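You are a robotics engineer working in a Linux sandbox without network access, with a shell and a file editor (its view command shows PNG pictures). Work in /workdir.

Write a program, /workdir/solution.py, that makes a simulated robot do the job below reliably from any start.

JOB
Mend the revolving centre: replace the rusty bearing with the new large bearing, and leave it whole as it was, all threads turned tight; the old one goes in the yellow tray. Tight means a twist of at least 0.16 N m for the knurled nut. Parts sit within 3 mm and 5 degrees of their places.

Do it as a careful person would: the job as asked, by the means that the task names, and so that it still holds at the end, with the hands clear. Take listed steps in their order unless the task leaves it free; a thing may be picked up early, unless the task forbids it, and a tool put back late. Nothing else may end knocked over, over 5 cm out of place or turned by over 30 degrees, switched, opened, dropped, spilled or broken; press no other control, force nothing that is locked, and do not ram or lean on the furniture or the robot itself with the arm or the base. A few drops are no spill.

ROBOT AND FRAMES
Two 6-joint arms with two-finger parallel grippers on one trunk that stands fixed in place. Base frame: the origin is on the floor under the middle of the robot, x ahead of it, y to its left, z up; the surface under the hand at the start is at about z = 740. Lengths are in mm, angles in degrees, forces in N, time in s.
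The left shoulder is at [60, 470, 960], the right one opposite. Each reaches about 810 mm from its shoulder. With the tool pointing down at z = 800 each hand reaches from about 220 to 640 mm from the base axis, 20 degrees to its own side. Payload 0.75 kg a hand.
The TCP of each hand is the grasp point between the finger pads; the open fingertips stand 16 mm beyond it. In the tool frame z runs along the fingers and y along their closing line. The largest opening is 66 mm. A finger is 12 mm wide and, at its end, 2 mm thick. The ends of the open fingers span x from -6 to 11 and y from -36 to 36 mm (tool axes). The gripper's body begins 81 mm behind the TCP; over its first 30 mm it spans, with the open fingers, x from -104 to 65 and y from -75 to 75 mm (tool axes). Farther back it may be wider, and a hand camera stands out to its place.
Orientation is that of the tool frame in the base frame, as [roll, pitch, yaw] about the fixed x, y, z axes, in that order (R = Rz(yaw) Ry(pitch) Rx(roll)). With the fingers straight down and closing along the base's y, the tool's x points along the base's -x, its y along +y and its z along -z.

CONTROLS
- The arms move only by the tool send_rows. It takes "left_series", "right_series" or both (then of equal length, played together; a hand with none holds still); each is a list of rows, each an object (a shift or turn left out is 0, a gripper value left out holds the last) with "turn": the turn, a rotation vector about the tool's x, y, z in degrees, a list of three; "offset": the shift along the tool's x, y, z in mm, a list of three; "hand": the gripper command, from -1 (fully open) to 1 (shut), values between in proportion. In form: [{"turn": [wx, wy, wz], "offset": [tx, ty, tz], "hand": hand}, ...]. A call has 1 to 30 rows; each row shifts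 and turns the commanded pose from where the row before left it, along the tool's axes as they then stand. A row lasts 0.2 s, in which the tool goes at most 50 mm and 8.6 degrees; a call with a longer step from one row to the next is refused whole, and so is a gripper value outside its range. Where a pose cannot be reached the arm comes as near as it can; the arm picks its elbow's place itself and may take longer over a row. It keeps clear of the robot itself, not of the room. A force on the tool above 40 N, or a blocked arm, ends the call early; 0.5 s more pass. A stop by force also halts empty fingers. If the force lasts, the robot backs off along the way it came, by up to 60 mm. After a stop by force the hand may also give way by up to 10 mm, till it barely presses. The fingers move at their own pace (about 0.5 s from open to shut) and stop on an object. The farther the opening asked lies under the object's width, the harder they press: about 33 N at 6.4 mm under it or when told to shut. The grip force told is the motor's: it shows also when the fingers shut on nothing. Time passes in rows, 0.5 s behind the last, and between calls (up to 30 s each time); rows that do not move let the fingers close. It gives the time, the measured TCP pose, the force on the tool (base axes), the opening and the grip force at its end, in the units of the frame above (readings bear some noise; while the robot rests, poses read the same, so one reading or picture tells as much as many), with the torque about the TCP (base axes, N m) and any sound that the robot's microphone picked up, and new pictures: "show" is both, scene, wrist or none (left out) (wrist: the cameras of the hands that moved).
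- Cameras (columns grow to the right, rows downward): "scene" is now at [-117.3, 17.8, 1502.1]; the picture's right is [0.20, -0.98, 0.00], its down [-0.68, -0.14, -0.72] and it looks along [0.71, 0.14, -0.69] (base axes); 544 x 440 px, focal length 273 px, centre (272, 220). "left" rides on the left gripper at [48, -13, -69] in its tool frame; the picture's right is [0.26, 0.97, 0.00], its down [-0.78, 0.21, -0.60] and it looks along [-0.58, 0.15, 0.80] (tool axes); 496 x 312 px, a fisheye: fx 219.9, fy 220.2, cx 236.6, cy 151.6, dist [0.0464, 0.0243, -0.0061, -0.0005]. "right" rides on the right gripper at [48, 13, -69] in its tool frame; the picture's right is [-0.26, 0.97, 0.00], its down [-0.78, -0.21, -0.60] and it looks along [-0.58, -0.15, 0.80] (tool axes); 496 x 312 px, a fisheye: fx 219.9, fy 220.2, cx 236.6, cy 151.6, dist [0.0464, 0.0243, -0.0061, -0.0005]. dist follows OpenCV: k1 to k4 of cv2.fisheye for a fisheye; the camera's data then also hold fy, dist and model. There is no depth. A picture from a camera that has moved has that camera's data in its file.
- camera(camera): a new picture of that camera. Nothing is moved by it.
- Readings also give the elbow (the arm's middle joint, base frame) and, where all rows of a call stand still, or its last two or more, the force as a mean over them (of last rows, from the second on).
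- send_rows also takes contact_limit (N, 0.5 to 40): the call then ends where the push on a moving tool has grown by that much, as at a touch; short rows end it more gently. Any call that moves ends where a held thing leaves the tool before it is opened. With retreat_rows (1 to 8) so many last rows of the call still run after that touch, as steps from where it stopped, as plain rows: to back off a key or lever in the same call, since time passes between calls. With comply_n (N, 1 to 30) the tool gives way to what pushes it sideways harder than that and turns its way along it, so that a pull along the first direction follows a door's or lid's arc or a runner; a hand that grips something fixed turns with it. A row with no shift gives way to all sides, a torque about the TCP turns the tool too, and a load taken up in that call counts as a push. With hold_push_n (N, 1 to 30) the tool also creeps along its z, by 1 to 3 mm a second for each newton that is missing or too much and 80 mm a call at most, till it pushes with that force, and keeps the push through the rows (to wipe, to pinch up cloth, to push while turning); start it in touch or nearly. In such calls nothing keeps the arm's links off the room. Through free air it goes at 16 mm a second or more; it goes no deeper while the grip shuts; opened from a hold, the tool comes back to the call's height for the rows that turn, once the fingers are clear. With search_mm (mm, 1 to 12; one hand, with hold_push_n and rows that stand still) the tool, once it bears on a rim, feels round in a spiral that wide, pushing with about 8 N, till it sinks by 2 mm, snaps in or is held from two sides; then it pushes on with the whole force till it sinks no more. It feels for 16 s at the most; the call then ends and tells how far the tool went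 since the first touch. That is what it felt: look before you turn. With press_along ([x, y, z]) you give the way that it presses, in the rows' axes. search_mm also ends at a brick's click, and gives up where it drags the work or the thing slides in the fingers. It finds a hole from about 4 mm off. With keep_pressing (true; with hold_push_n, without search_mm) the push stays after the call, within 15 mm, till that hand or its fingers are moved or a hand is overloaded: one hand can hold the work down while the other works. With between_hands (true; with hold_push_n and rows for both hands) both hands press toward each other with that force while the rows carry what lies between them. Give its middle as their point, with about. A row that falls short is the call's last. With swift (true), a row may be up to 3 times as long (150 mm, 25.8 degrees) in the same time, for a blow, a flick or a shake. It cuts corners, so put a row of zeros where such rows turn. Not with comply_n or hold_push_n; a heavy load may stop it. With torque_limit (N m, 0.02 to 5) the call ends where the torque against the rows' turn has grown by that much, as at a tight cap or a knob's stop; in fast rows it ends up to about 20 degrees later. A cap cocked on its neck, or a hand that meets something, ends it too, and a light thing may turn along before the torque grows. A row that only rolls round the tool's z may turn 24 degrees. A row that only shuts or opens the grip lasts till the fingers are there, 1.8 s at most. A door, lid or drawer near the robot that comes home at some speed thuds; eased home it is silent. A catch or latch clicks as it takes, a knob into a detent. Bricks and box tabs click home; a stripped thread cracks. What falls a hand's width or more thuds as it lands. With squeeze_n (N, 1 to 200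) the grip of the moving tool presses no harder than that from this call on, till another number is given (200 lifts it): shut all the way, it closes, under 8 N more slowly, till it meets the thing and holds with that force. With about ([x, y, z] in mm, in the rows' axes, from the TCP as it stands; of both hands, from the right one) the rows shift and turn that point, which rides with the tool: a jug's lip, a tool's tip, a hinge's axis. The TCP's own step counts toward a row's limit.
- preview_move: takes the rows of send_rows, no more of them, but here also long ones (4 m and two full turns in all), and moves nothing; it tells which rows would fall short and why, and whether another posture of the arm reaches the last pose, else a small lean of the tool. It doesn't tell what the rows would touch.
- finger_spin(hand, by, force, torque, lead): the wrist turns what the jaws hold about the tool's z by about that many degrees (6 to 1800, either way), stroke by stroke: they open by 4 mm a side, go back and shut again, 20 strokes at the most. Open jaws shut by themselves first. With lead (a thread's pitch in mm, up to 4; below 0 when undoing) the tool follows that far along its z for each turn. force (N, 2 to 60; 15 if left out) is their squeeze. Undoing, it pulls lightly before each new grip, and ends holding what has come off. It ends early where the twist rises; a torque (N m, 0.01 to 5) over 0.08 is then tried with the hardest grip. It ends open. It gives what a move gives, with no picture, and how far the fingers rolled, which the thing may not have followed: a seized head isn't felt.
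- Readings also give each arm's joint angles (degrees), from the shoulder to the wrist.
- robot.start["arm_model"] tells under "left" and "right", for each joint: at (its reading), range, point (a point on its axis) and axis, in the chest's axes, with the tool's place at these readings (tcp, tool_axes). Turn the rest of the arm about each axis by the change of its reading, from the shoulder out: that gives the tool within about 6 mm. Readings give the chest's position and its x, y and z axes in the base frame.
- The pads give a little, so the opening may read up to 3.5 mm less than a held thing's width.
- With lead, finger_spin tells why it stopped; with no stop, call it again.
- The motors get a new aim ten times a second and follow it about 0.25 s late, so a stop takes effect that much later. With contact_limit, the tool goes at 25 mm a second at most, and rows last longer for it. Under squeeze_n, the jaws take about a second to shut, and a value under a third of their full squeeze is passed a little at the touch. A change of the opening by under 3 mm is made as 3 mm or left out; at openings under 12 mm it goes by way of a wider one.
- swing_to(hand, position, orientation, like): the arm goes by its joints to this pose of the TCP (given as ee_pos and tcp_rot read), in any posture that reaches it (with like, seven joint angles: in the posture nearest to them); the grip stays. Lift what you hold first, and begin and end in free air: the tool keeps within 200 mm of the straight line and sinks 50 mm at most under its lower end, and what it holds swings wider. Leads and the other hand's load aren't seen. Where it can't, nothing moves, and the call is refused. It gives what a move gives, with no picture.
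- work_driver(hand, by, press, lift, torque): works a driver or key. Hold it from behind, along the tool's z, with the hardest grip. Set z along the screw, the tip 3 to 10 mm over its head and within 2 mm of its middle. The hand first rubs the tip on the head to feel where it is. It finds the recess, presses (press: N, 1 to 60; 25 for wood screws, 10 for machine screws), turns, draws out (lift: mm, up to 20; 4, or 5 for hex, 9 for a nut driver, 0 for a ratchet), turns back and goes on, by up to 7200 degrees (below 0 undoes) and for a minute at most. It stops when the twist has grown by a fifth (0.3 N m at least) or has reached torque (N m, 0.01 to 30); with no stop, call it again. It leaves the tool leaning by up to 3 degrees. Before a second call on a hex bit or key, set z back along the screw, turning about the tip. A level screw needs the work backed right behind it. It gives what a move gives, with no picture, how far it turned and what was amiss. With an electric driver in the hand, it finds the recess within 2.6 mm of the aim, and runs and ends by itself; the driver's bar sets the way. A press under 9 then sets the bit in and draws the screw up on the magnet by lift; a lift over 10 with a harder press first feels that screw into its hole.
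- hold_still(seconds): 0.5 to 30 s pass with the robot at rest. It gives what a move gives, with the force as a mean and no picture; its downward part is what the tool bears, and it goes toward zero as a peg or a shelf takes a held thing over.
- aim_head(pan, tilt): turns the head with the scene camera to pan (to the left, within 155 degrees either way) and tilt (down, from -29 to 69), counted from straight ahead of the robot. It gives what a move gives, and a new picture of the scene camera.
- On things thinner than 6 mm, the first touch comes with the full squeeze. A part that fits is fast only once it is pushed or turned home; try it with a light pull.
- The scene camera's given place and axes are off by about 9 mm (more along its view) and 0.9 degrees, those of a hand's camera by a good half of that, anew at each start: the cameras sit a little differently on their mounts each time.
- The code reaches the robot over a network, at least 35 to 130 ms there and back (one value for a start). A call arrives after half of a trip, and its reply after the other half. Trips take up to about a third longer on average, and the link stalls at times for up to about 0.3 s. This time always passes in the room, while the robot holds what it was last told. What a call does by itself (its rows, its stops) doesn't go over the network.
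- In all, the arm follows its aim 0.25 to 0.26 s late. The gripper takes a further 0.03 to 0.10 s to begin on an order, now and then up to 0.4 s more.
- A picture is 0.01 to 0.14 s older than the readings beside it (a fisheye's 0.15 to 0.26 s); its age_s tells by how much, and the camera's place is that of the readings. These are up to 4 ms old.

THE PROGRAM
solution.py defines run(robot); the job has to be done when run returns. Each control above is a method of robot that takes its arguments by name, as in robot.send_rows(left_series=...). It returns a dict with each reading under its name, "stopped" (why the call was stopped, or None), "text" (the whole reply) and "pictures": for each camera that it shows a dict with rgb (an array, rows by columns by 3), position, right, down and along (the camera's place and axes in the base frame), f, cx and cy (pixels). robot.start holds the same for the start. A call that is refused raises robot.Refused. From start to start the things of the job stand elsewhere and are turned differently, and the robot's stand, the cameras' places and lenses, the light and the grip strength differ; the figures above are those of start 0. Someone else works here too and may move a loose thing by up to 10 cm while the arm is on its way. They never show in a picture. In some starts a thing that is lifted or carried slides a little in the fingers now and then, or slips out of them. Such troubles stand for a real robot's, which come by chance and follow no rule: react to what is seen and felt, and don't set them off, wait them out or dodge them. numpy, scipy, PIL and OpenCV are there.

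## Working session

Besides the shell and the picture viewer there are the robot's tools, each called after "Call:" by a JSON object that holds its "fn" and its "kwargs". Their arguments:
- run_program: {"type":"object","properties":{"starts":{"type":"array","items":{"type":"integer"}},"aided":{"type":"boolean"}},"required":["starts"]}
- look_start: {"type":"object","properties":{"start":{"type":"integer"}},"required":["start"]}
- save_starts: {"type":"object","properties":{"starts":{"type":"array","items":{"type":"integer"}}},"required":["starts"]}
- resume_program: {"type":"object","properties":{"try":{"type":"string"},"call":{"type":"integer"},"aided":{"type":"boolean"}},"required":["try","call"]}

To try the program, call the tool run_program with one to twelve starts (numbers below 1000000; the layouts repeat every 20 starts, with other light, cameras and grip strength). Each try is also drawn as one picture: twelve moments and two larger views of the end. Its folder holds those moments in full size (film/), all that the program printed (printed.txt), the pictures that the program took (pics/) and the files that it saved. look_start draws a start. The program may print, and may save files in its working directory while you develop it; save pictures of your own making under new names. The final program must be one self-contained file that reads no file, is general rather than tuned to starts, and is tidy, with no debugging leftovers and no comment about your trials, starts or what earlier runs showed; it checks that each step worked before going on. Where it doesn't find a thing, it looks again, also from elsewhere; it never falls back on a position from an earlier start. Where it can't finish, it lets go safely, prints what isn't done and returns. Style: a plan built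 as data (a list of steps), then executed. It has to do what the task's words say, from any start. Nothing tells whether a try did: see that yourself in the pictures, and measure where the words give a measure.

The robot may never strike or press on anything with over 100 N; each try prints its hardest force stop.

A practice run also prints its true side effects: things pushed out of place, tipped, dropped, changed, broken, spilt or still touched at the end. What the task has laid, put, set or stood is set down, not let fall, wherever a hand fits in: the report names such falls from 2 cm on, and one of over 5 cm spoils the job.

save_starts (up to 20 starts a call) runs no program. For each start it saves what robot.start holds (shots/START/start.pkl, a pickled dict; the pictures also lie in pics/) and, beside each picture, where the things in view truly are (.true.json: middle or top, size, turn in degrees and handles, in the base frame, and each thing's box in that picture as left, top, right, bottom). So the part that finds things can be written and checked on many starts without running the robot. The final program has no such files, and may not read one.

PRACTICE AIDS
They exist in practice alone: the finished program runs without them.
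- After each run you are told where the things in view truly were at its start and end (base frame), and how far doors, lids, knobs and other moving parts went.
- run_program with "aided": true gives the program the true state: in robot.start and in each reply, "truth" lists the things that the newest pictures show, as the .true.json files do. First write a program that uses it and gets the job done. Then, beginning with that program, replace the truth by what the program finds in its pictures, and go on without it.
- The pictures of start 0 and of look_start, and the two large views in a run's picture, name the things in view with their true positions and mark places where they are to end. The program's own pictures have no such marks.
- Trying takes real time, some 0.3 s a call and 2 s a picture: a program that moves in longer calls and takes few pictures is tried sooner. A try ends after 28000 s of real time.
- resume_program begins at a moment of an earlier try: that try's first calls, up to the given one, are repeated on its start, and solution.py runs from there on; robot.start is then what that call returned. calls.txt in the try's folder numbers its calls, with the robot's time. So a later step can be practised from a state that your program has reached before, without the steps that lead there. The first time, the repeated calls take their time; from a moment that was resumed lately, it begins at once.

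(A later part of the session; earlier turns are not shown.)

```bash
cd /workdir; cat runs/015_start21/log.txt | cut -c1-190
```

```text
STEP 0 find the centre, the new bearing and the tray call 0 t0 cpu0 
   v1 call 8 t11
   v2 call 12 t16
   v3 call 16 t22
  calibrated left [ 8.4  8.  -0.7 -0.1  0.  -5.   0.1  0.   0.1 -3.3  3.6 -3.4  6.4  8.1  0.   0.1 -0.2  0.3  0.  -0.1  0.1  0.   0.   0. ]
STEP 1 unscrew the knurled nut call 16 t22 cpu1 [ 0.  -1.1 -0.8 -0.1  0.3  0. ]
   v4 call 20 t29
    settle [ 1.3 -0.9  0.4] 4
    stroke 1 [ -0.5  -0.1 124.4] 26.6 -0.08
    stroke 2 [ -0.4  -0.3 125.3] 26.6 -0.05
    stroke 3 [ -0.4  -0.3 126.4] 26.6 -0.08
    stroke 4 [ -0.4  -0.5 127.3] 26.6 -0.02
    stroke 5 [ -0.6  -0.6 128.5] 26.6 -0.08
    stroke 6 [ -0.4  -0.4 129. ] 26.6 -0.09
    settle [-0.2  0.6 -0.1] 4
    stroke 7 [ -0.2  -0.1 130.8] 27.0 -0.1
    pull 0.27848176194717666 [ 6. -4. -6.]
    settle [ 0.3 -0.9  1.2] 3
    stroke 8 [ -0.2  -0.3 131.8] 27.0 -0.03
    pull 0.24212814512551972 [  3.  -2. -10.]
    stroke 9 [ -0.3  -0.3 132.5] 27.0 -0.04
    pull 0.37925706315550656 [ 2. -2. -9.]
    settle [ 1.4 -0.5 -0.8] 4
    stroke 10 [ -0.1  -0.6 133. ] 27.0 -0.04
    pull 2.460913015338406 [-1.  0. -1.]
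    settle [ 0.6  0.2 -1.4] 1
    stroke 11 [ -0.2  -0.2 133.1] 27.0 -0.03
    pull 4.051931218565244 [ 2. -2. -2.]
   v5 call 97 t181
    held 0.90 [ 0.7  0.  -0.2  0.1 -0.8  0. ] truth [ -1.  -2. 152.] t1 est [ -1.5  -1.5 151.6]
   v6 call 100 t188
   v7 call 103 t192
    held 0.83 [ 0.2  0.1 -0.1 -0.1  0.9  0. ] truth [-98.  74.  22.] t1 est [-106.2   64.1   21.9]
  down knurled nut [-105.9   64.3   -0.6] 0 4 [-1.  1.  3.]
STEP 2 take off the flanged collar call 107 t199 cpu2 [-0.1 -1.  -0.8  0.2  0.1 -0. ]
   v8 call 111 t205
    settle [-0.9  0.  -1.1] 2
  grasp flanged collar 25.8 [ 0.9  0.  31.1]
    twist 101.5->115.5 [0. 0.] [  0.1  -0.4 111.9] [ 4. -2. -1.] 25.8
    twist 115.5->125.9 [0. 0.] [ -2.    0.1 121.2] [-2.  1. -1.] 25.8
    twist 125.9->135.2 [0. 0.] [ -1.8   0.1 130.4] [ 1. -1. -1.] 25.8
   v9 call 121 t229
    held 0.53 [ 0.6  0.1 -1.7  0.  -0.2 -0. ] truth [ -1.   0. 147.] t1 est [  0.1  -0.9 145.7]
   v10 call 124 t233
    scan knurled nut 0.42 0.80 [-106.5   62.6   -0. ] [-98.  73.   0.] t0
   v11 call 127 t236
    held 0.58 [ 0.3  0.  -0.9 -0.1 -0.1 -0. ] truth [-50. 117.  23.] t2 est [-61.6 111.4  21.4]
  down flanged collar [-59.  111.3  -1.7] 0 8 [-2.  1.  6.]
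STEP 3 take off the cone head call 132 t245 cpu3 [-0.  -1.2 -0.6  0.1  0.2  0. ]
   v12 call 136 t251
    settle [-2.1 -1.4 -1.4] 4
  grasp cone head 53.6 [ 0.6  0.  27.4]
    twist 65.0->79.0 [0. 0.] [-0.5 -0.2 75.1] [ 2. -2. -5.] 53.6
    twist 79.0->89.1 [0. 0.] [-0.2 -0.  84.5] [ 2. -1. -5.] 53.6
    twist 89.1->98.5 [0. 0.] [-0.5 -0.4 92.8] [ 4. -3. -5.] 53.6
    twist 98.5->106.8 [0. 0.] [ -0.6   1.3 101.5] [ 0. -1. -5.] 53.6
    twist 106.8->115.5 [0. 0.] [ -0.1  -0.  111.1] [ 3. -3. -4.] 53.6
   v13 call 150 t290
    held 0.67 [-0.9  0.1  1.   0.3 -0.4  0. ] truth [ -1.   2. 147.] t1 est [ -1.8   1.6 148.1]
   v14 call 153 t295
    scan knurled nut 0.24 0.86 [-105.6   64.    -0.1] [-98.  73.   0.] t0
    scan flanged collar 0.22 0.71 [-60.  113.5  -0.1] [-47. 117.   0.] t0
   v15 call 156 t298
    held 0.64 [ 0.  -0.   0.2  0.3 -0.5  0. ] truth [-155.   16.   23.] t0 est [-156.6    1.6   23.7]
  down cone head [-155.6   -0.     1.1] 0 4 [-2.  2. -3.]
STEP 4 take off the small bearing call 160 t307 cpu5 [-0.1 -1.4 -0.4  0.1  0.2 -0. ]
   v16 call 164 t312
    settle [-0.3 -0.1  0.2] 3
  grasp small bearing 30.8 [-0.1  0.  16.8]
    twist 92.6->106.6 [0. 0.] [-0.6  0.1 97.9] [ 7. -5. -3.] 30.4
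    twist 106.6->111.9 [0. 0.] [ -0.8   0.3 104.5] [ 5. -4. -2.] 30.4
    twist 111.9->118.5 [0. 0.] [ -0.9   0.4 109.6] [ 4. -4. -4.] 30.4
    twist 118.5->123.6 [0. 0.] [ -0.9   0.2 115.5] [ 6. -3. -3.] 30.4
    twist 123.6->129.5 [0. 0.] [ -1.5   0.1 125.3] [ 1. -1. -1.] 30.4
   v17 call 177 t348
    held 0.77 [ 0.5  0.1 -0.5 -0.1  0.1 -0. ] truth [ -2.    1.  147.5] t1 est [ -2.1   0.7 147.1]
   v18 call 180 t352
    scan knurled nut 0.40 0.80 [-106.    62.6   -0.1] [-98.  73.   0.] t0
    scan cone head 0.12 0.72 [-156.1   -1.7   -0.2] [-155.   14.    0.] t0
   v19 call 183 t356
    held 0.72 [ 0.1  0.  -0.1 -0.  -0.3 -0. ] truth [-110.   139.    20.5] t1 est [-124.9  128.1   21. ]
  down small bearing [-123.3  127.4    0.3] 0 4 [-2.  1.  7.]
STEP 5 take off the brass spacer call 187 t363 cpu6 [-0.1 -1.2 -0.6  0.   0.3  0. ]
   v20 call 191 t369
    settle [ 0.3 -0.4  1. ] 2
  grasp brass spacer 21.7 [-1.2  0.  18.6]
    twist 77.8->91.8 [0. 0.] [ 0.1  0.  89.7] [ 3. -1. -3.] 21.7
    twist 91.8->103.7 [0. 0.] [  0.2  -0.  103.4] [ 2. -2. -2.] 21.7
    twist 103.7->117.4 [0. 0.] [  0.2  -0.1 115.9] [ 3. -3. -2.] 21.7
    twist 117.4->129.9 [0. 0.] [ -2.    1.2 126.5] [ 2.  0. -1.] 21.7
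   v21 call 202 t397
    held 0.75 [ 0.2  0.1 -1.4 -0.1 -1.1 -0. ] truth [ -1.    2.  149.5] t1 est [ -1.    1.  148.5]
   v22 call 205 t402
    scan large bearing 0.37 0.55 [ 58.8 -76.1  -0.1] [ 51. -83.   0.] t0
    scan flanged collar 0.33 0.67 [ 17.7 141.6  -0.1] [ 32. 137.   0.] t0
    scan cone head 0.28 0.64 [-155.8   -1.    -0. ] [-155.   14.    0.] t0
    scan small bearing 0.25 0.78 [-122.6  126.8   -0. ] [-108.   138.    -0.5] t0
   v23 call 208 t406
    held 0.67 [ 0.   0.   0.1 -0.1 -1.3 -0. ] truth [-163.    98.    24.5] t0 est [-172.6   81.4   23.2]
  down brass spacer [-172.1   80.7   -1.5] 0 8 [-2.  2.  3.]
STEP 6 put the rusty bearing in the tray call 213 t415 cpu7 [-0.1 -1.3 -0.5 -0.   0.4 -0.1]
   v24 call 217 t421
    settle [ 0.1 -0.5  0.2] 2
  grasp rusty bearing 33.4 [-0.5  0.  16.9]
    twist 68.0->82.0 [0. 0.] [-0.8  0.6 73.9] [ 5. -4. -7.] 33.4
    twist 82.0->87.9 [0. 0.] [-0.8 -0.6 83.9] [ 4. -2. -1.] 33.4
    twist 87.9->97.9 [0. 0.] [-0.9  0.1 93.5] [ 2. -2. -2.] 33.4
    twist 97.9->107.5 [0. 0.] [ -0.6  -0.1 104.7] [ 3. -3. -1.] 33.4
    twist 107.5->118.7 [0. 0.] [ -1.4   0.7 113.9] [ 2. -1. -1.] 33.4
    twist 118.7->127.9 [0. 0.] [  0.1  -0.4 125.4] [ 4. -3. -2.] 33.4
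   v25 call 230 t458
    held 0.56 [ 0.6  0.1 -1.   0.1  1.1 -0. ] truth [ -1.   1. 149.] t1 est [ -0.4   0.4 148.2]
   v26 call 233 t462
  tray [ -80.5 -128.7] [ -91.8 -118.6]
   v27 call 236 t466
    held 0.57 [ 0.7 -0.  -0.2  0.  -3.7  0. ] truth [ -95. -119.   27.] t1 est [ -81.5 -128.7   25. ]
  down rusty bearing [ -79.8 -129.8    3.2] 4.0 4 [ 1. -1. -0.]
STEP 7 fit the new large bearing call 240 t473 cpu7 [-0.1 -1.4 -0.5  0.   0.2 -0. ]
   v28 call 243 t477
    scan large bearing 0.21 0.82 [ 66.3 -82.8  -0.2] [ 51. -83.   0.] t0
    settle [-1.3  0.3 -2.7] 4
  picked large bearing lean 12 op 33.4 [ 3.7  0.  19.5]
   v29 call 255 t505
   v30 call 258 t508
    held 0.57 [-6.2  0.1 -0.9  0.  -2.   0. ] truth [-51. 184.  20.] t0 est [-69.7 178.   19.5]
  down large bearing [-62.7 176.   -0.1] 0 4 [-2.  0.  6.]
   v31 call 265 t519
    scan knurled nut 0.37 0.82 [-105.9   61.7   -0.1] [-98.  73.   0.] t0
    scan flanged collar 0.24 0.67 [ 16.9 139.8  -0.2] [ 32. 137.   0.] t0
    scan large bearing 0.33 0.81 [-64.1 175.9  -0. ] [-44. 181.   0.] t0
    settle [-0.3 -0.3 -0.7] 2
  picked large bearing lean 0 op 33.8 [-0.1  0.  17.8]
   v32 call 275 t539
    held 0.77 [-0.2  0.   0.7  0.  -0.3  0. ] truth [ -1.   1. 154.] t1 est [ -0.8   0.8 153.6]
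    settle [ 0.5 -0.6  2.7] 3
    settle [0.7 0.1 1. ] 4
    twist 124.0->118.0 [0. 0.] [  0.6  -0.6 121.1] [ 2. -1. -0.] 33.8
    twist 118.0->115.1 [0. 0.] [ -0.3  -0.2 118. ] [-2.  2. -1.] 33.8
    twist 115.1->112.0 [0. 0.] [  0.3   0.2 114.2] [-2.  2.  0.] 33.8
    twist 112.0->104.2 [0. 0.] [ -0.1   1.  107.7] [-2.  2. -1.] 33.8
    twist 104.2->97.7 [0. 0.] [ -0.3   0.3 100.6] [-1. -0. -0.] 33.8
    twist 97.7->90.6 [0. 0.] [-0.9 -0.  94.2] [-2.  2. -1.] 33.8
    twist 90.6->84.2 [0. 0.] [ 0.3  0.1 87.5] [-1.  1. -0.] 33.8
    twist 84.2->77.5 [0. 0.] [ 0.1  0.4 81.1] [-0.  0. -0.] 33.8
    twist 77.5->71.1 [0. 0.] [ 0.2  0.1 74.8] [-1.  2.  1.] 33.8
    twist 71.1->64.8 [0. 0.] [ 0.   0.2 69.5] [-2.  2.  1.] 33.8
    twist 64.8->59.5 [0. 0.] [ 1.3 -0.3 67.2] [-2.  3.  3.] 33.4
    twist 59.5->58.0 [0. 0.] [ 1.2 -0.5 66.1] [-2.  1.  5.] 33.4
   v33 call 297 t606
    held 0.79 [-1.4 -0.   1.4  0.   0.8 -0. ] truth [ 0.  0. 68.] t0 est [-0.1  0.3 67.6]
   v34 call 302 t613
  ON large bearing [ 0.  0. 68.] t0
STEP 8 put back the brass spacer call 302 t613 cpu10 [-0.1 -1.5 -0.3  0.1 -0.1 -0. ]
   v35 call 305 t617
    scan knurled nut 0.35 0.87 [-105.4   63.5   -0.1] [-98.  73.   0.] t0
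    scan cone head 0.40 0.19 [-145.5  121.4    0. ] [-155.   14.    0.] t0
    scan small bearing 0.21 0.82 [-122.4  127.3    0. ] [-108.   138.    -0.5] t0
    scan brass spacer 0.28 0.74 [-173.2   81.    -0.1] [-163.    97.    -0.5] t0
    settle [ 0.1 -0.  -0.7] 3
  picked brass spacer lean 0 op 21.7 [ 0.4  0.  20.2]
   v36 call 316 t641
    held 0.76 [ 0.5  0.1 -1.1  0.  -1.3  0. ] truth [ -1.   -2.  152.5] t0 est [ -0.3  -3.  151.1]
    settle [-0.7 -0.5  0.3] 2
    settle [1.5 0.8 0. ] 4
    twist 125.0->119.0 [0. 0.] [ -1.   -1.5 119.9] [-2.  2. -0.] 21.7
    twist 119.0->113.9 [0. 0.] [  0.5  -0.4 117. ] [-2.  0. -1.] 21.7
    twist 113.9->111.0 [0. 0.] [  0.5  -0.2 110.8] [ 0.  0. -0.] 21.7
    twist 111.0->100.8 [0. 0.] [  0.1   0.  101.4] [-1.  1. -2.] 21.7
    twist 100.8->91.4 [0. 0.] [ 0.1 -0.2 94.5] [-3.  2. -0.] 21.7
    twist 91.4->84.5 [0. 0.] [ 0.1 -0.1 85.3] [-1.  2. -1.] 21.7
    twist 84.5->75.3 [0. 0.] [ 0.2 -0.1 77.4] [-0. -0.  0.] 21.7
    twist 75.3->67.8 [0. 0.] [ 1.1 -0.4 74.6] [-3.  2.  6.] 21.7
   v37 call 333 t691
    held 0.68 [-0.4  0.1  0.9 -0.1 -1.2 -0. ] truth [ 0.   0.  77.5] t0 est [ 0.8 -0.1 75.6]
   v38 call 338 t698
  ON brass spacer [ 0.   0.  77.5] t0
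STEP 9 put back the small bearing call 338 t698 cpu11 [-0.1 -1.3 -0.4  0.2 -0.1  0.1]
   v39 call 341 t703
    scan cone head 0.26 0.70 [-155.9   -1.7   -0.2] [-155.   14.    0.] t0
    scan small bearing 0.19 0.82 [-122.8  126.7   -0.3] [-108.   138.    -0.5] t0
    settle [-0.4 -0.6 -0.5] 4
  picked small bearing lean 0 op 30.4 [ 0.6  0.  17.6]
   v40 call 353 t729
    held 0.78 [ 0.8  0.1  0.3  0.2 -0.5  0. ] truth [ -1.    2.  152.5] t1 est [ -1.5   1.2 151.9]
    settle [ 0.6 -0.3  1.4] 2
    settle [-0.2  0.4  1.7] 3
    twist 123.3->117.3 [0. 0.] [ -0.1   0.4 118.1] [ 2. -3. -0.] 30.4
    twist 117.3->112.1 [0. 0.] [  0.   0. 115.] [ 1. -1.  1.] 30.4
    twist 112.1->105.0 [0. 0.] [  0.5   0.  110.1] [-2.  1.  3.] 30.4
    twist 105.0->100.1 [0. 0.] [  0.3   0.1 104.8] [1. 1. 5.] 30.4
    twist 100.1->94.8 [0. 0.] [  0.3  -0.1 100.4] [0. 1. 4.] 30.4
    twist 94.8->90.4 [0. 0.] [ 0.2  0.  95.6] [ 2. -0.  5.] 30.4
    twist 90.4->85.6 [0. 0.] [ 0.4  0.1 91.8] [1. 0. 5.] 30.4
    twist 85.6->82.6 [0. 0.] [ 0.5 -0.1 91.1] [-4.  4.  5.] 30.4
   v41 call 369 t776
    held 0.80 [-0.2 -0.   0.8  0.   0.6 -0. ] truth [ 0.   0.  92.5] t0 est [ 0.3  0.  91.9]
   v42 call 374 t782
  ON small bearing [ 0.   0.  92.5] t0
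STEP 10 put back the cone head call 374 t782 cpu12 [-0.1 -1.4 -0.3  0.1  0.2  0.2]
   v43 call 377 t786
    scan knurled nut 0.25 0.81 [-105.8   63.9   -0.1] [-98.  73.   0.] t0
    scan flanged collar 0.25 0.69 [ 17.7 142.8  -0.1] [ 32. 137.   0.] t0
    scan cone head 0.31 0.59 [-156.    -0.3    0. ] [-155.   14.    0.] t0
    settle [ 0.4 -0.6 -0.6] 3
  picked cone head lean 0 op 53.2 [-1.2  0.  26.8]
   v44 call 388 t812
    held 0.69 [-0.2  0.2  0.7  0.3 -0.5  0. ] truth [ -3.  -1. 159.] t0 est [ -3.6  -1.2 159.2]
    settle [-0.8  0.1  0.7] 4
    settle [ 1.4 -0.2  1. ] 4
    twist 106.0->100.0 [0. 0.] [ -0.5  -0.3 102.7] [-2.  1. -4.] 53.2
    twist 100.0->96.7 [0. 0.] [ -0.3  -1.1 102. ] [-3.  2. -4.] 53.2
    twist 96.7->96.0 [0. 0.] [ -0.   -0.9 100.5] [-2.  0. -4.] 53.2
    twist 96.0->94.5 [0. 0.] [ 1.5 -1.1 99.4] [-1.  1. -4.] 53.2
    twist 94.5->93.4 [0. 0.] [ 0.3 -1.3 97. ] [-3.  2. -4.] 53.2
    twist 93.4->87.0 [0. 0.] [ 0.2 -0.7 90. ] [ 0.  0. -3.] 53.2
    twist 87.0->80.0 [0. 0.] [-0.1  0.4 83.1] [-2.  1. -3.] 53.2
    twist 80.0->73.1 [0. 0.] [ 0.1 -0.2 74.9] [-1.  1. -4.] 53.2
    twist 73.1->64.9 [0. 0.] [-0.  -0.  68.2] [-4.  4. -4.] 53.2
    STOP stopped in row 14 (left hand): the force on the tool passed its limit at 40 N (the readings are from after the stop); the commanded pose is now the measured one [-0.  1. -0.]
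    twist 64.9->58.2 [0. 0.] [ 0.5  0.3 64.5] [-0.  1. -0.] 50.9
    twist 58.2->55.0 [0. 0.] [-1.3  0.5 52.9] [-0.  1. -3.] 49.8
   v45 call 410 t880
    held 0.32 [-0.4 -0.2 22.1 -2.9  8.3  0. ] truth [ 0.  1. 75.] t4 est [-1.8  0.4 74.9]
   v46 call 415 t888
  ON cone head [ 0.  0. 66.] t0
STEP 11 put back the flanged collar call 415 t888 cpu14 [-0.3 -1.3 -0.7  0.2  0.3 -0.1]
   v47 call 420 t894
    scan flanged collar 0.14 0.73 [ 17.2 139.5  -0.1] [ 32. 137.   0.] t0
    settle [-2.5 -1.5 -1.9] 4
  picked flanged collar lean 0 op 25.5 [ 1.9  0.  31.9]
   v48 call 432 t920
    held 0.56 [ 1.1  0.  -0.9  0.1 -1.7  0. ] truth [ -1.   1. 157.] t1 est [ -0.3   0.3 155.3]
    settle [ 0.1 -0.1  1.9] 1
    settle [0.1 0.1 1.2] 3
    twist 123.8->117.8 [0. 0.] [ -0.4  -0.4 122. ] [-4.  4. -1.] 25.5
    twist 117.8->116.0 [0. 0.] [  1.   -1.  118.4] [ 1. -1.  0.] 25.5
    twist 116.0->112.4 [0. 0.] [  1.3  -0.5 117.5] [-0.  0.  0.] 25.5
    twist 112.4->111.5 [0. 0.] [  0.7  -0.3 116. ] [-3.  2. -1.] 25.5
    twist 111.5->106.0 [0. 0.] [  0.5  -0.2 109.6] [-3.  3. -1.] 25.5
    twist 106.0->99.6 [0. 0.] [  0.5  -0.3 102.9] [-2.  3. -1.] 25.5
    twist 99.6->92.9 [0. 0.] [ 1.4 -0.8 99.6] [ 1. -1.  4.] 25.5
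   v49 call 446 t961
    held 0.67 [  2.   -0.2   5.2   0.3 -22.5   0. ] truth [  0.   0. 101.] t0 est [  2.9  -2.  104.8]
   v50 call 451 t966
  ON flanged collar [  0.   0. 101.] t0
STEP 12 screw the knurled nut tight call 451 t966 cpu15 [ 0.  -1.3 -0.5  0.1 -0.  -0. ]
   v51 call 454 t970
    scan knurled nut 0.22 0.76 [-105.9   63.3   -0.2] [-98.  73.   0.] t0
    settle [-0.7 -0.4 -1. ] 3
  picked knurled nut lean 0 op 27.0 [ 0.1  0.  19. ]
   v52 call 465 t994
    held 0.82 [ 0.5  0.1 -0.6  0.2 -0.7  0. ] truth [ -1.  -1. 154.] t0 est [ -0.1  -1.3 152.9]
    settle [0.2 0.3 0.7] 3
    settle [ 0.3  1.2 -1. ] 4
    twist 142.0->136.0 [0. 0.] [ -1.3  -0.3 137. ] [-2.  1. -1.] 27.0
    twist 136.0->131.0 [0. 0.] [  1.1   0.  135.2] [-1.  0.  1.] 27.0
    twist 131.0->129.2 [0. 0.] [ -4.2   3.  131.5] [-6.  4.  5.] 26.2
   v53 call 477 t1028
    held 0.79 [ 4.7 -0.3  1.4  0.3  0.  -0. ] truth [  0.   0. 133.] t0 est [ -0.5   0.2 132.9]
    STOP stopped in row 5 (left hand): the held thing left the tool; the commanded pose is now the measured one [ 2. -2.  0.]
    STOP stopped in row 9 (left hand): the torque grew by the amount asked; the commanded pose is now the measured one [-2.  1.  0.]
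    stroke 1 [-20.1 -21.7 133.2] 0.0 [-2.  1.  0.] -0.01 stopped in row 9 (left hand): the torque grew by the amount asked; the commanded pose is now the measured one [  0.   0. 133.] t0 
    more 0.03 -63.5917989204384
    more 0.05 -73.90354093724868
    more 0.04 -83.59304715801262
   v54 call 489 t1044
  ON [  0.   0. 133.] t0
STEP 13 withdraw the hands call 489 t1044 cpu16 [-0.  -1.7  0.2  0.  -0.4 -0. ]
```

View /workdir/runs/015_start21/film.png

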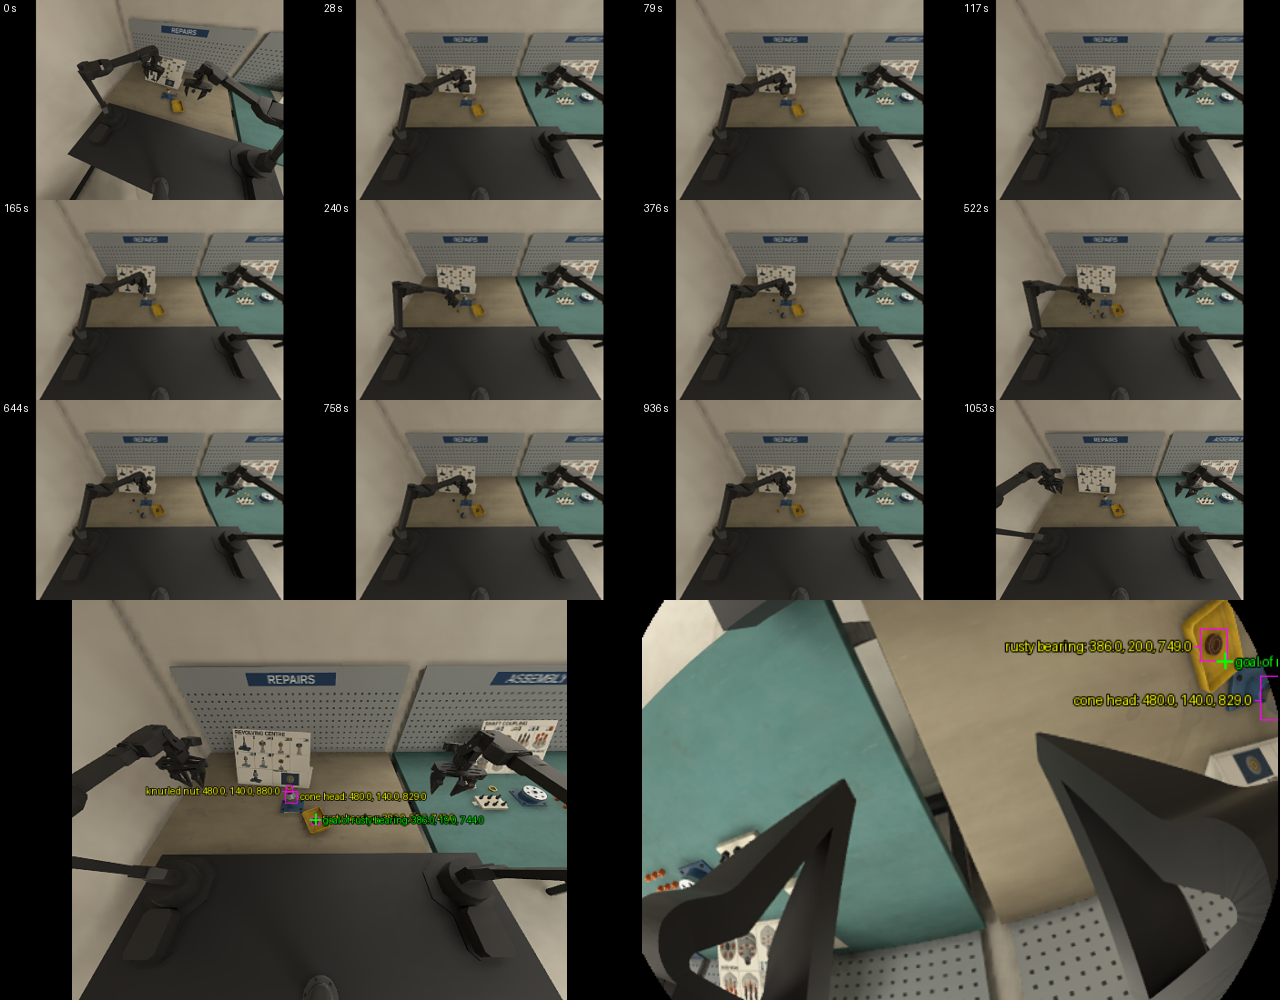

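```bash
cd /workdir; for s in 24; do grep -v 'stroke\|pull' runs/015_start$s/log.txt | cut -c1-150 | awk '/STEP 3/{p=1} p' | grep -v 'twist\|settle'; done
```

```text
STEP 3 take off the cone head call 124 t219 cpu6 [-0.1 -1.2 -0.7  0.   0.2 -0.1]
   v12 call 128 t224
  grasp cone head 53.5 [-0.5  0.  26.9]
   v13 call 139 t254
    held 0.61 [-0.1  0.3  1.6  0.5 -0.2  0. ] truth [  0.   0. 150.] t1 est [ -0.9   0.2 150.3]
   v14 call 142 t259
   v15 call 145 t262
    held 0.56 [ 1.   0.  -0.1  0.2 -0.6  0. ] truth [-150.  133.   22.] t1 est [-151.5  132.5   23. ]
  down cone head [-150.9  132.4    1.6] 0 4 [ 1.  1. -1.]
STEP 4 take off the small bearing call 149 t270 cpu7 [-0.1 -1.1 -0.7  0.1  0.  -0.2]
   v16 call 153 t276
  grasp small bearing 30.8 [ 0.   0.  17.1]
   v17 call 164 t303
    held 0.73 [ 0.1  0.1  0.   0.2 -0.5  0. ] truth [ -2.    2.  148.5] t1 est [ -2.2   1.6 148.8]
   v18 call 167 t307
    scan large bearing 0.34 0.89 [-66.5  17.    0. ] [-66.  17.   0.] t0
    scan knurled nut 0.24 0.88 [-104.6   70.7   -0.1] [-104.   70.    0.] t0
    scan flanged collar 0.19 0.79 [-57.  119.2  -0.1] [-57. 118.   0.] t0
    scan cone head 0.36 0.16 [-77.1  99.4   0.1] [-150.  133.    0.] t0
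   v19 call 170 t311
    held 0.76 [-0.1  0.  -0.1 -0.1  0.1  0. ] truth [-137.     7.    21.5] t0 est [-138.1    7.2   21.7]
  down small bearing [-138.5    7.3    0.7] 0 4 [-1.  4.  5.]
STEP 5 take off the brass spacer call 174 t318 cpu8 [-0.1 -1.  -0.7  0.2  0.1 -0. ]
   v20 call 178 t324
  grasp brass spacer 21.7 [ 0.   0.  20.1]
   v21 call 192 t362
    held 0.78 [ 0.4  0.1 -0.6  0.1 -1.8  0. ] truth [  1.    0.  150.5] t0 est [  0.7  -0.8 149.6]
   v22 call 195 t365
   v23 call 198 t368
    held 0.86 [ 0.   0.1  0.   0.3 -2.2  0. ] truth [  7.  135.   23.5] t1 est [  6.4 134.2  22.9]
  down brass spacer [  5.8 135.   -0.6] 0 4 [-3.  1. -0.]
STEP 6 put the rusty bearing in the tray call 202 t376 cpu9 [ 0.  -1.  -1.   0.   0.3 -0.1]
   v24 call 206 t382
  grasp rusty bearing 33.6 [ 0.3  0.  17.8]
   v25 call 218 t414
    held 0.64 [-0.2  0.2 -0.2 -0.1  0.   0. ] truth [ -2.   2. 149.] t0 est [ -2.2   1.5 148.7]
   v26 call 221 t419
    scan large bearing 0.21 0.89 [-67.6  17.1  -0.1] [-66.  17.   0.] t0
    scan knurled nut 0.38 0.82 [-105.7   70.5   -0.1] [-104.   70.    0.] t0
    scan flanged collar 0.18 0.91 [-58.3 118.1  -0.1] [-57. 118.   0.] t0
    scan cone head 0.40 0.23 [-66.2 132.1   0. ] [-150.  133.    0.] t0
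    scan small bearing 0.29 0.84 [-138.5    7.1    0. ] [-137.     6.    -0.5] t0
   v27 call 224 t423
    held 0.65 [ 0. -0. -0.  0. -0. -0.] truth [-70. 198.  23.] t1 est [-71.7 198.   22.8]
  down rusty bearing [-71.8 198.    0. ] 0 4 [0. 1. 3.]
   v28 call 231 t432
    scan cone head 0.39 0.28 [-83.2 199.4  -0. ] [-150.  133.    0.] t0
    scan rusty bearing 0.21 0.84 [-72.1 198.4  -0.1] [-71. 199.   0.] t0
  picked rusty bearing lean 6 op 33.6 [ 1.2  0.  18.1]
   v29 call 243 t460
  tray [ -54.9 -187.7] [ -53.4 -187.3]
   v30 call 246 t465
    held 0.65 [-0.3  0.2 -0.2 -0.   2.5  0. ] truth [ -55. -184.   19.] t1 est [ -55.6 -184.4   19.1]
  down rusty bearing [ -53.9 -187.2    4.3] 4.0 4 [-4.  6.  7.]
STEP 7 fit the new large bearing call 250 t471 cpu12 [-0.1 -0.7 -0.6 -0.   0.3 -0.2]
   v31 call 254 t479
    scan large bearing 0.34 0.83 [-66.8  16.9  -0.1] [-66.  17.   0.] t0
    scan flanged collar 0.22 0.77 [-57.5 119.   -0. ] [-57. 118.   0.] t0
  picked large bearing lean 0 op 33.9 [ 0.4  0.  17.3]
   v32 call 265 t509
    held 0.76 [ 1.1  0.1  1.2  0.2 -0.7  0. ] truth [ -2.  -1. 153.] t1 est [ -2.8  -0.9 153.3]
   v33 call 283 t562
    held 0.79 [-1.2  0.   2.7  0.1  0.7 -0. ] truth [ 0.  0. 68.] t0 est [-0.5 -0.3 68.3]
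   v34 call 288 t569
  ON large bearing [ 0.  0. 68.] t0
STEP 8 put back the brass spacer call 288 t569 cpu13 [-0.2 -0.9 -1.2  0.2  0.4 -0.3]
   v35 call 291 t574
    scan brass spacer 0.28 0.82 [  5.  135.8  -0.1] [  6.  136.   -0.5] t0
  picked brass spacer lean 0 op 21.7 [ 0.1  0.  20.1]
   v36 call 301 t594
    held 0.73 [ 0.7  0.1 -0.5  0.2 -1.4  0. ] truth [ -1.    0.  155.5] t0 est [ -1.1  -0.6 155. ]
   v37 call 315 t634
    held 0.76 [-0.5  0.2  0.2  0.1  3.1 -0. ] truth [ 0.   0.  77.5] t0 est [-0.1 -0.2 76.8]
   v38 call 320 t640
  ON brass spacer [ 0.   0.  77.5] t0
STEP 9 put back the small bearing call 320 t640 cpu14 [-0.2 -0.8 -1.3  0.3  0.2 -0. ]
   v39 call 323 t644
    scan knurled nut 0.27 0.87 [-104.6   70.7   -0.1] [-104.   70.    0.] t0
    scan flanged collar 0.21 0.76 [-56.7 119.2  -0.1] [-57. 118.   0.] t0
    scan cone head 0.35 0.13 [-85.7  94.6   0.2] [-150.  133.    0.] t0
    scan small bearing 0.18 0.82 [-137.8    6.5   -0.2] [-137.     6.    -0.5] t0
  picked small bearing lean 0 op 30.4 [ 1.7  0.  17.7]
   v40 call 334 t667
    held 0.75 [ 0.6  0.1  1.1  0.2 -0.7  0. ] truth [  0.   -2.  155.5] t0 est [ -0.6  -1.7 155.6]
   v41 call 350 t714
    held 0.76 [ 0.3  0.   1.3 -0.1  1.1  0. ] truth [ 0.   0.  92.5] t0 est [-0.2 -0.1 92.6]
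   v42 call 355 t720
  ON small bearing [ 0.   0.  92.5] t0
STEP 10 put back the cone head call 355 t720 cpu16 [-0.2 -0.9 -1.   0.2 -0.  -0.3]
   v43 call 358 t724
    scan flanged collar 0.24 0.78 [-57.7 118.6  -0.1] [-57. 118.   0.] t0
    scan cone head 0.37 0.63 [-150.7  133.9    0. ] [-150.  133.    0.] t0
   v44 call 361 t728
    search cone head [-150.9  132.4] 0.31 [-149.9  134.4] [-150.  133.    0.] t0
   v45 call 364 t732
    scan flanged collar 0.24 0.75 [-57.9 118.4  -0.1] [-57. 118.   0.] t0
    scan cone head 0.37 0.62 [-150.9  133.8    0.1] [-150.  133.    0.] t0
   v46 call 367 t735
    search cone head [-20.9 132.4] 0.34 [-60.9 120.4] [-150.  133.    0.] t0
   v47 call 370 t739
    scan knurled nut 0.33 0.75 [-105.8   70.6   -0.1] [-104.   70.    0.] t0
    scan flanged collar 0.15 0.83 [-58.1 118.6  -0. ] [-57. 118.   0.] t0
    scan cone head 0.34 0.12 [-65.5 119.3  -0. ] [-150.  133.    0.] t0
   v48 call 373 t743
    search cone head [-85.9 245. ] 0.42 [-76.9 140. ] [-150.  133.    0.] t0
   v49 call 376 t747
    scan knurled nut 0.34 0.73 [-105.5   70.6   -0.1] [-104.   70.    0.] t0
    scan flanged collar 0.14 0.82 [-58.1 118.4  -0.1] [-57. 118.   0.] t0
    scan cone head 0.37 0.15 [-69.3 123.2  -0.1] [-150.  133.    0.] t0
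   v50 call 379 t752
    search cone head [-215.9  245. ] 0.43 [-159.9  243. ] [-150.  133.    0.] t0
   v51 call 382 t756
    scan cone head 0.35 0.68 [-151.5  133.4   -0.2] [-150.  133.    0.] t0
   v52 call 385 t759
    scan flanged collar 0.24 0.77 [-57.9 118.5  -0.1] [-57. 118.   0.] t0
    scan cone head 0.36 0.63 [-150.9  134.1    0.1] [-150.  133.    0.] t0
   v53 call 388 t763
    search cone head [-215.9   19.8] 0.32 [-86.9 115.8] [-150.  133.    0.] t0
   v54 call 391 t767
    scan knurled nut 0.31 0.72 [-105.4   70.5   -0.1] [-104.   70.    0.] t0
    scan flanged collar 0.13 0.81 [-57.8 118.6  -0.1] [-57. 118.   0.] t0
    scan cone head 0.35 0.18 [-70.9 118.9  -0.1] [-150.  133.    0.] t0
   v55 call 394 t771
    search cone head [-85.9  19.8] 0.43 [-192.9 -109.2] [-150.  133.    0.] t0
   v56 call 397 t776
   v57 call 400 t782
    search cone head [109.1 132.4] 0.42 [142.1 161.4] [-150.  133.    0.] t0
   v58 call 403 t786
    scan cone head 0.41 0.00 [183.1 199.4  -0. ] [-150.  133.    0.] t0
   v59 call 406 t791
    search cone head [-20.9 -92.8] 0.43 [-190.9 -243.8] [-150.  133.    0.] t0
   v60 call 409 t796
TROUBLE the cone head is not to be found
```

```bash
cd /workdir; awk '/STEP 9/{p=1} p' runs/015_start26/log.txt | cut -c1-150; echo ======; awk '/STEP 6/{p=1} p' runs/015_start28/log.txt | cut -c1-150
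```

```text
STEP 9 put back the small bearing call 350 t736 cpu12 [-0.1 -1.5 -0.2 -0.  -0.2  0. ]
   v42 call 353 t741
    scan flanged collar 0.24 0.71 [-43.5 134.5  -0.2] [-44. 134.   0.] t0
    scan cone head 0.18 0.75 [-172.7   68.4   -0.1] [-173.   69.    0.] t0
    scan small bearing 0.18 0.80 [-106.3  149.8   -0.2] [-107.   150.    -0.5] t0
    settle [-1.  -0.7 -0.5] 4
  picked small bearing lean 0 op 30.4 [ 0.4  0.  17.5]
   v43 call 365 t768
    held 0.71 [ 0.7  0.2  0.1  0.2 -0.7  0. ] truth [  0.    1.  153.5] t1 est [ -0.1   0.9 154.1]
    settle [-0.3  0.2 -2.9] 3
    settle [-0.  -0.5  1.2] 2
    twist 123.8->117.8 [0. 0.] [ -0.1   0.5 120.1] [-5.  3. -5.] 30.4
    twist 117.8->114.1 [0. 0.] [ -0.1   0.4 116.5] [-2.  1. -2.] 30.4
    twist 114.1->110.5 [0. 0.] [ -0.    0.6 114.6] [-3.  1. -0.] 30.4
    twist 110.5->104.6 [0. 0.] [  0.2   0.2 110.1] [1. 1. 2.] 30.4
    twist 104.6->100.1 [0. 0.] [  0.1   0.4 107.2] [-2.  2.  3.] 30.4
    twist 100.1->97.2 [0. 0.] [  0.1   0.2 101.6] [-4.  4. -2.] 30.4
    twist 97.2->91.6 [0. 0.] [ 0.3  0.2 97.6] [-0.  1.  2.] 30.4
    twist 91.6->87.6 [0. 0.] [ 0.5  0.  94.2] [-2.  1.  4.] 30.4
    twist 87.6->84.2 [0. 0.] [ 0.6 -0.1 93. ] [-6.  4.  2.] 30.4
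    twist 84.2->83.0 [0. 0.] [ 0.8 -0.2 91.6] [-2.  3.  4.] 30.4
    twist 83.0->82.6 [0. 0.] [ 0.8 -0.4 91.2] [0. 0. 6.] 30.4
   v44 call 384 t825
    held 0.75 [-0.5 -0.   1.2 -0.   1.3  0. ] truth [ 0.   0.  92.5] t0 est [ 0.5 -0.1 92.4]
   v45 call 389 t831
  ON small bearing [ 0.   0.  92.5] t0
STEP 10 put back the cone head call 389 t831 cpu14 [-0.1 -1.4 -0.4 -0.1  0.  -0. ]
   v46 call 392 t836
    scan knurled nut 0.36 0.82 [-92.8  84.9  -0.1] [-93.  85.   0.] t0
    scan flanged collar 0.25 0.67 [-43.9 135.1  -0.1] [-44. 134.   0.] t0
    scan cone head 0.31 0.62 [-172.4   69.3   -0. ] [-173.   69.    0.] t0
    settle [-1.6  0.9 -0.2] 4
  picked cone head lean 0 op 53.6 [ 1.9  0.  26.3]
   v47 call 404 t865
    held 0.58 [ 0.5  0.2  0.1  0.2 -0.5  0. ] truth [  0.   1. 156.] t0 est [ -0.1   1.1 156.4]
    settle [ 2.5 -1.   5.7] 4
    settle [-0.9  0.7 -3.2] 4
    twist 110.2->104.2 [0. 0.] [ -0.4   0.  105.7] [-6.  4. -4.] 53.6
    twist 104.2->99.7 [0. 0.] [ 0.2 -0.  99.2] [-3.  2. -4.] 53.6
    twist 99.7->93.2 [0. 0.] [ 1.   0.2 94. ] [ 0.  0. -3.] 53.6
    twist 93.2->84.0 [0. 0.] [ 1.  -0.1 88.1] [-6.  6. -4.] 53.6
    twist 84.0->78.1 [0. 0.] [ 0.7 -0.2 79.7] [-5.  5. -5.] 53.6
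    twist 78.1->69.7 [0. 0.] [ 0.4  0.2 72.4] [-3.  2. -4.] 53.6
    twist 69.7->62.4 [0. 0.] [ 0.9 -0.5 66.4] [-3.  2. -4.] 53.6
    twist 62.4->56.4 [0. 0.] [ 1.5 -0.7 64.7] [-2.  2. -2.] 53.6
    STOP stopped in row 14 (left hand): the held thing left the tool; the commanded pose is now the measured one [ 2. -1. -4.]
    twist 56.4->55.0 [0. 0.] [-1.1 -1.9 58. ] [ 2. -1. -4.] 45.2
    GRIP cone head 45.2 [  0.   1. 156.] t0
TROUBLE the cone head is not in the fingers
======
STEP 6 put the rusty bearing in the tray call 193 t367 cpu6 [-0.2 -1.3 -0.5  0.1  0.1 -0. ]
   v24 call 197 t372
    settle [ 0.1  0.  -0.1] 4
  grasp rusty bearing 33.3 [-0.2  0.  17.2]
    twist 68.0->82.0 [0. 0.] [-0.6  0.1 75.8] [ 3. -2. -4.] 33.3
    twist 82.0->89.8 [0. 0.] [-1.3 -0.1 88.2] [ 1. -2. -1.] 33.3
    twist 89.8->102.2 [0. 0.] [ -0.7  -1.  101.2] [ 3. -2. -1.] 33.3
    twist 102.2->115.2 [0. 0.] [ -0.7  -0.2 112.2] [ 1. -1. -2.] 33.3
    twist 115.2->126.2 [0. 0.] [ -0.1  -0.7 124.2] [ 4. -3. -1.] 33.3
   v25 call 211 t412
    held 0.63 [ 0.1  0.2 -0.7 -0.1  0.8  0. ] truth [ -2.   1. 150.] t1 est [ -2.1   0.9 149.6]
   v26 call 214 t417
    scan large bearing 0.34 0.72 [  8.2 -88.8  -0. ] [  8. -88.   0.] t0
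   v27 call 217 t420
    held 0.67 [-0.5 -0.1 -5.9 -0.1  5.9  0. ] truth [-157. -101.   17.] t4 est [-158.  -101.4   16.9]
  down rusty bearing [-156.8 -103.    -0.3] 0 4 [0. 1. 1.]
   v28 call 226 t442
   v29 call 230 t447
   v30 call 234 t453
  calibrated right [ 9.8  8.2 -1.3  0.4 -0.1 -0.3  0.2  0.5  0.1 -3.  -1.5  1.9  8.1  3.1 -0.6 -0.3 -0.   0.2  0.  -0.   0.1  0.   0.   0. ]
   v31 call 237 t456
    scan knurled nut 0.39 0.60 [-110.7   70.7    0.1] [-108.   73.    0.] t0
    scan flanged collar 0.29 0.66 [-60.5 119.3   1.4] [-58. 120.   0.] t0
    scan cone head 0.35 0.20 [-100.1   36.8    8.2] [-139.   -7.    0.] t0
    scan rusty bearing 0.24 0.82 [-157.4 -104.4   -2.3] [-155. -103.    0.] t0
TROUBLE the hand does not fit round the rusty bearing
```

```bash
cd /workdir; cat dev/mont.py; ls runs/015_start26/film; python3 dev/mont.py runs/015_start21/v044.jpg runs/015_start21/v045.jpg runs/015_start21/v049.jpg runs/015_start21/v052.jpg runs/015_start21/v053.jpg runs/015_start21/v054.jpg -c 2 -s 0.75
```

```text
import sys
from PIL import Image, ImageDraw
def mont(files,out,cols=2,scale=1.0,rot=0,crop=None):
    ims=[]
    for f in files:
        m=Image.open(f).convert('RGB')
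        if crop: m=m.crop(crop)
        if rot: m=m.rotate(rot,expand=True)
        m=m.resize((int(m.width*scale),int(m.height*scale)),Image.BICUBIC)
        ImageDraw.Draw(m).text((4,4),'/'.join(f.split('/')[-3::2]),fill=(255,255,0))
        ims.append(m)
    w=max(m.width for m in ims);h=max(m.height for m in ims)
    rows=(len(ims)+cols-1)//cols
    W=Image.new('RGB',(w*cols,h*rows))
    for i,m in enumerate(ims): W.paste(m,((i%cols)*w,(i//cols)*h))
    W.save(out)
if __name__=='__main__':
    import argparse
    a=argparse.ArgumentParser();a.add_argument('files',nargs='+');a.add_argument('-o',default='/workdir/pics/m.png');a.add_argument('-c',type=int,default=2);a.add_argument('-s',type=float,default=1);a.add_argument('-r',type=int,default=0);a.add_argument('--crop',type=int,nargs=4)
    a=a.parse_args();mont(a.files,a.o,a.c,a.s,a.r,a.crop)
00_0s.png
01_27s.png
02_66s.png
03_101s.png
04_149s.png
05_216s.png
06_303s.png
07_420s.png
08_586s.png
09_687s.png
10_811s.png
11_926s.png
```

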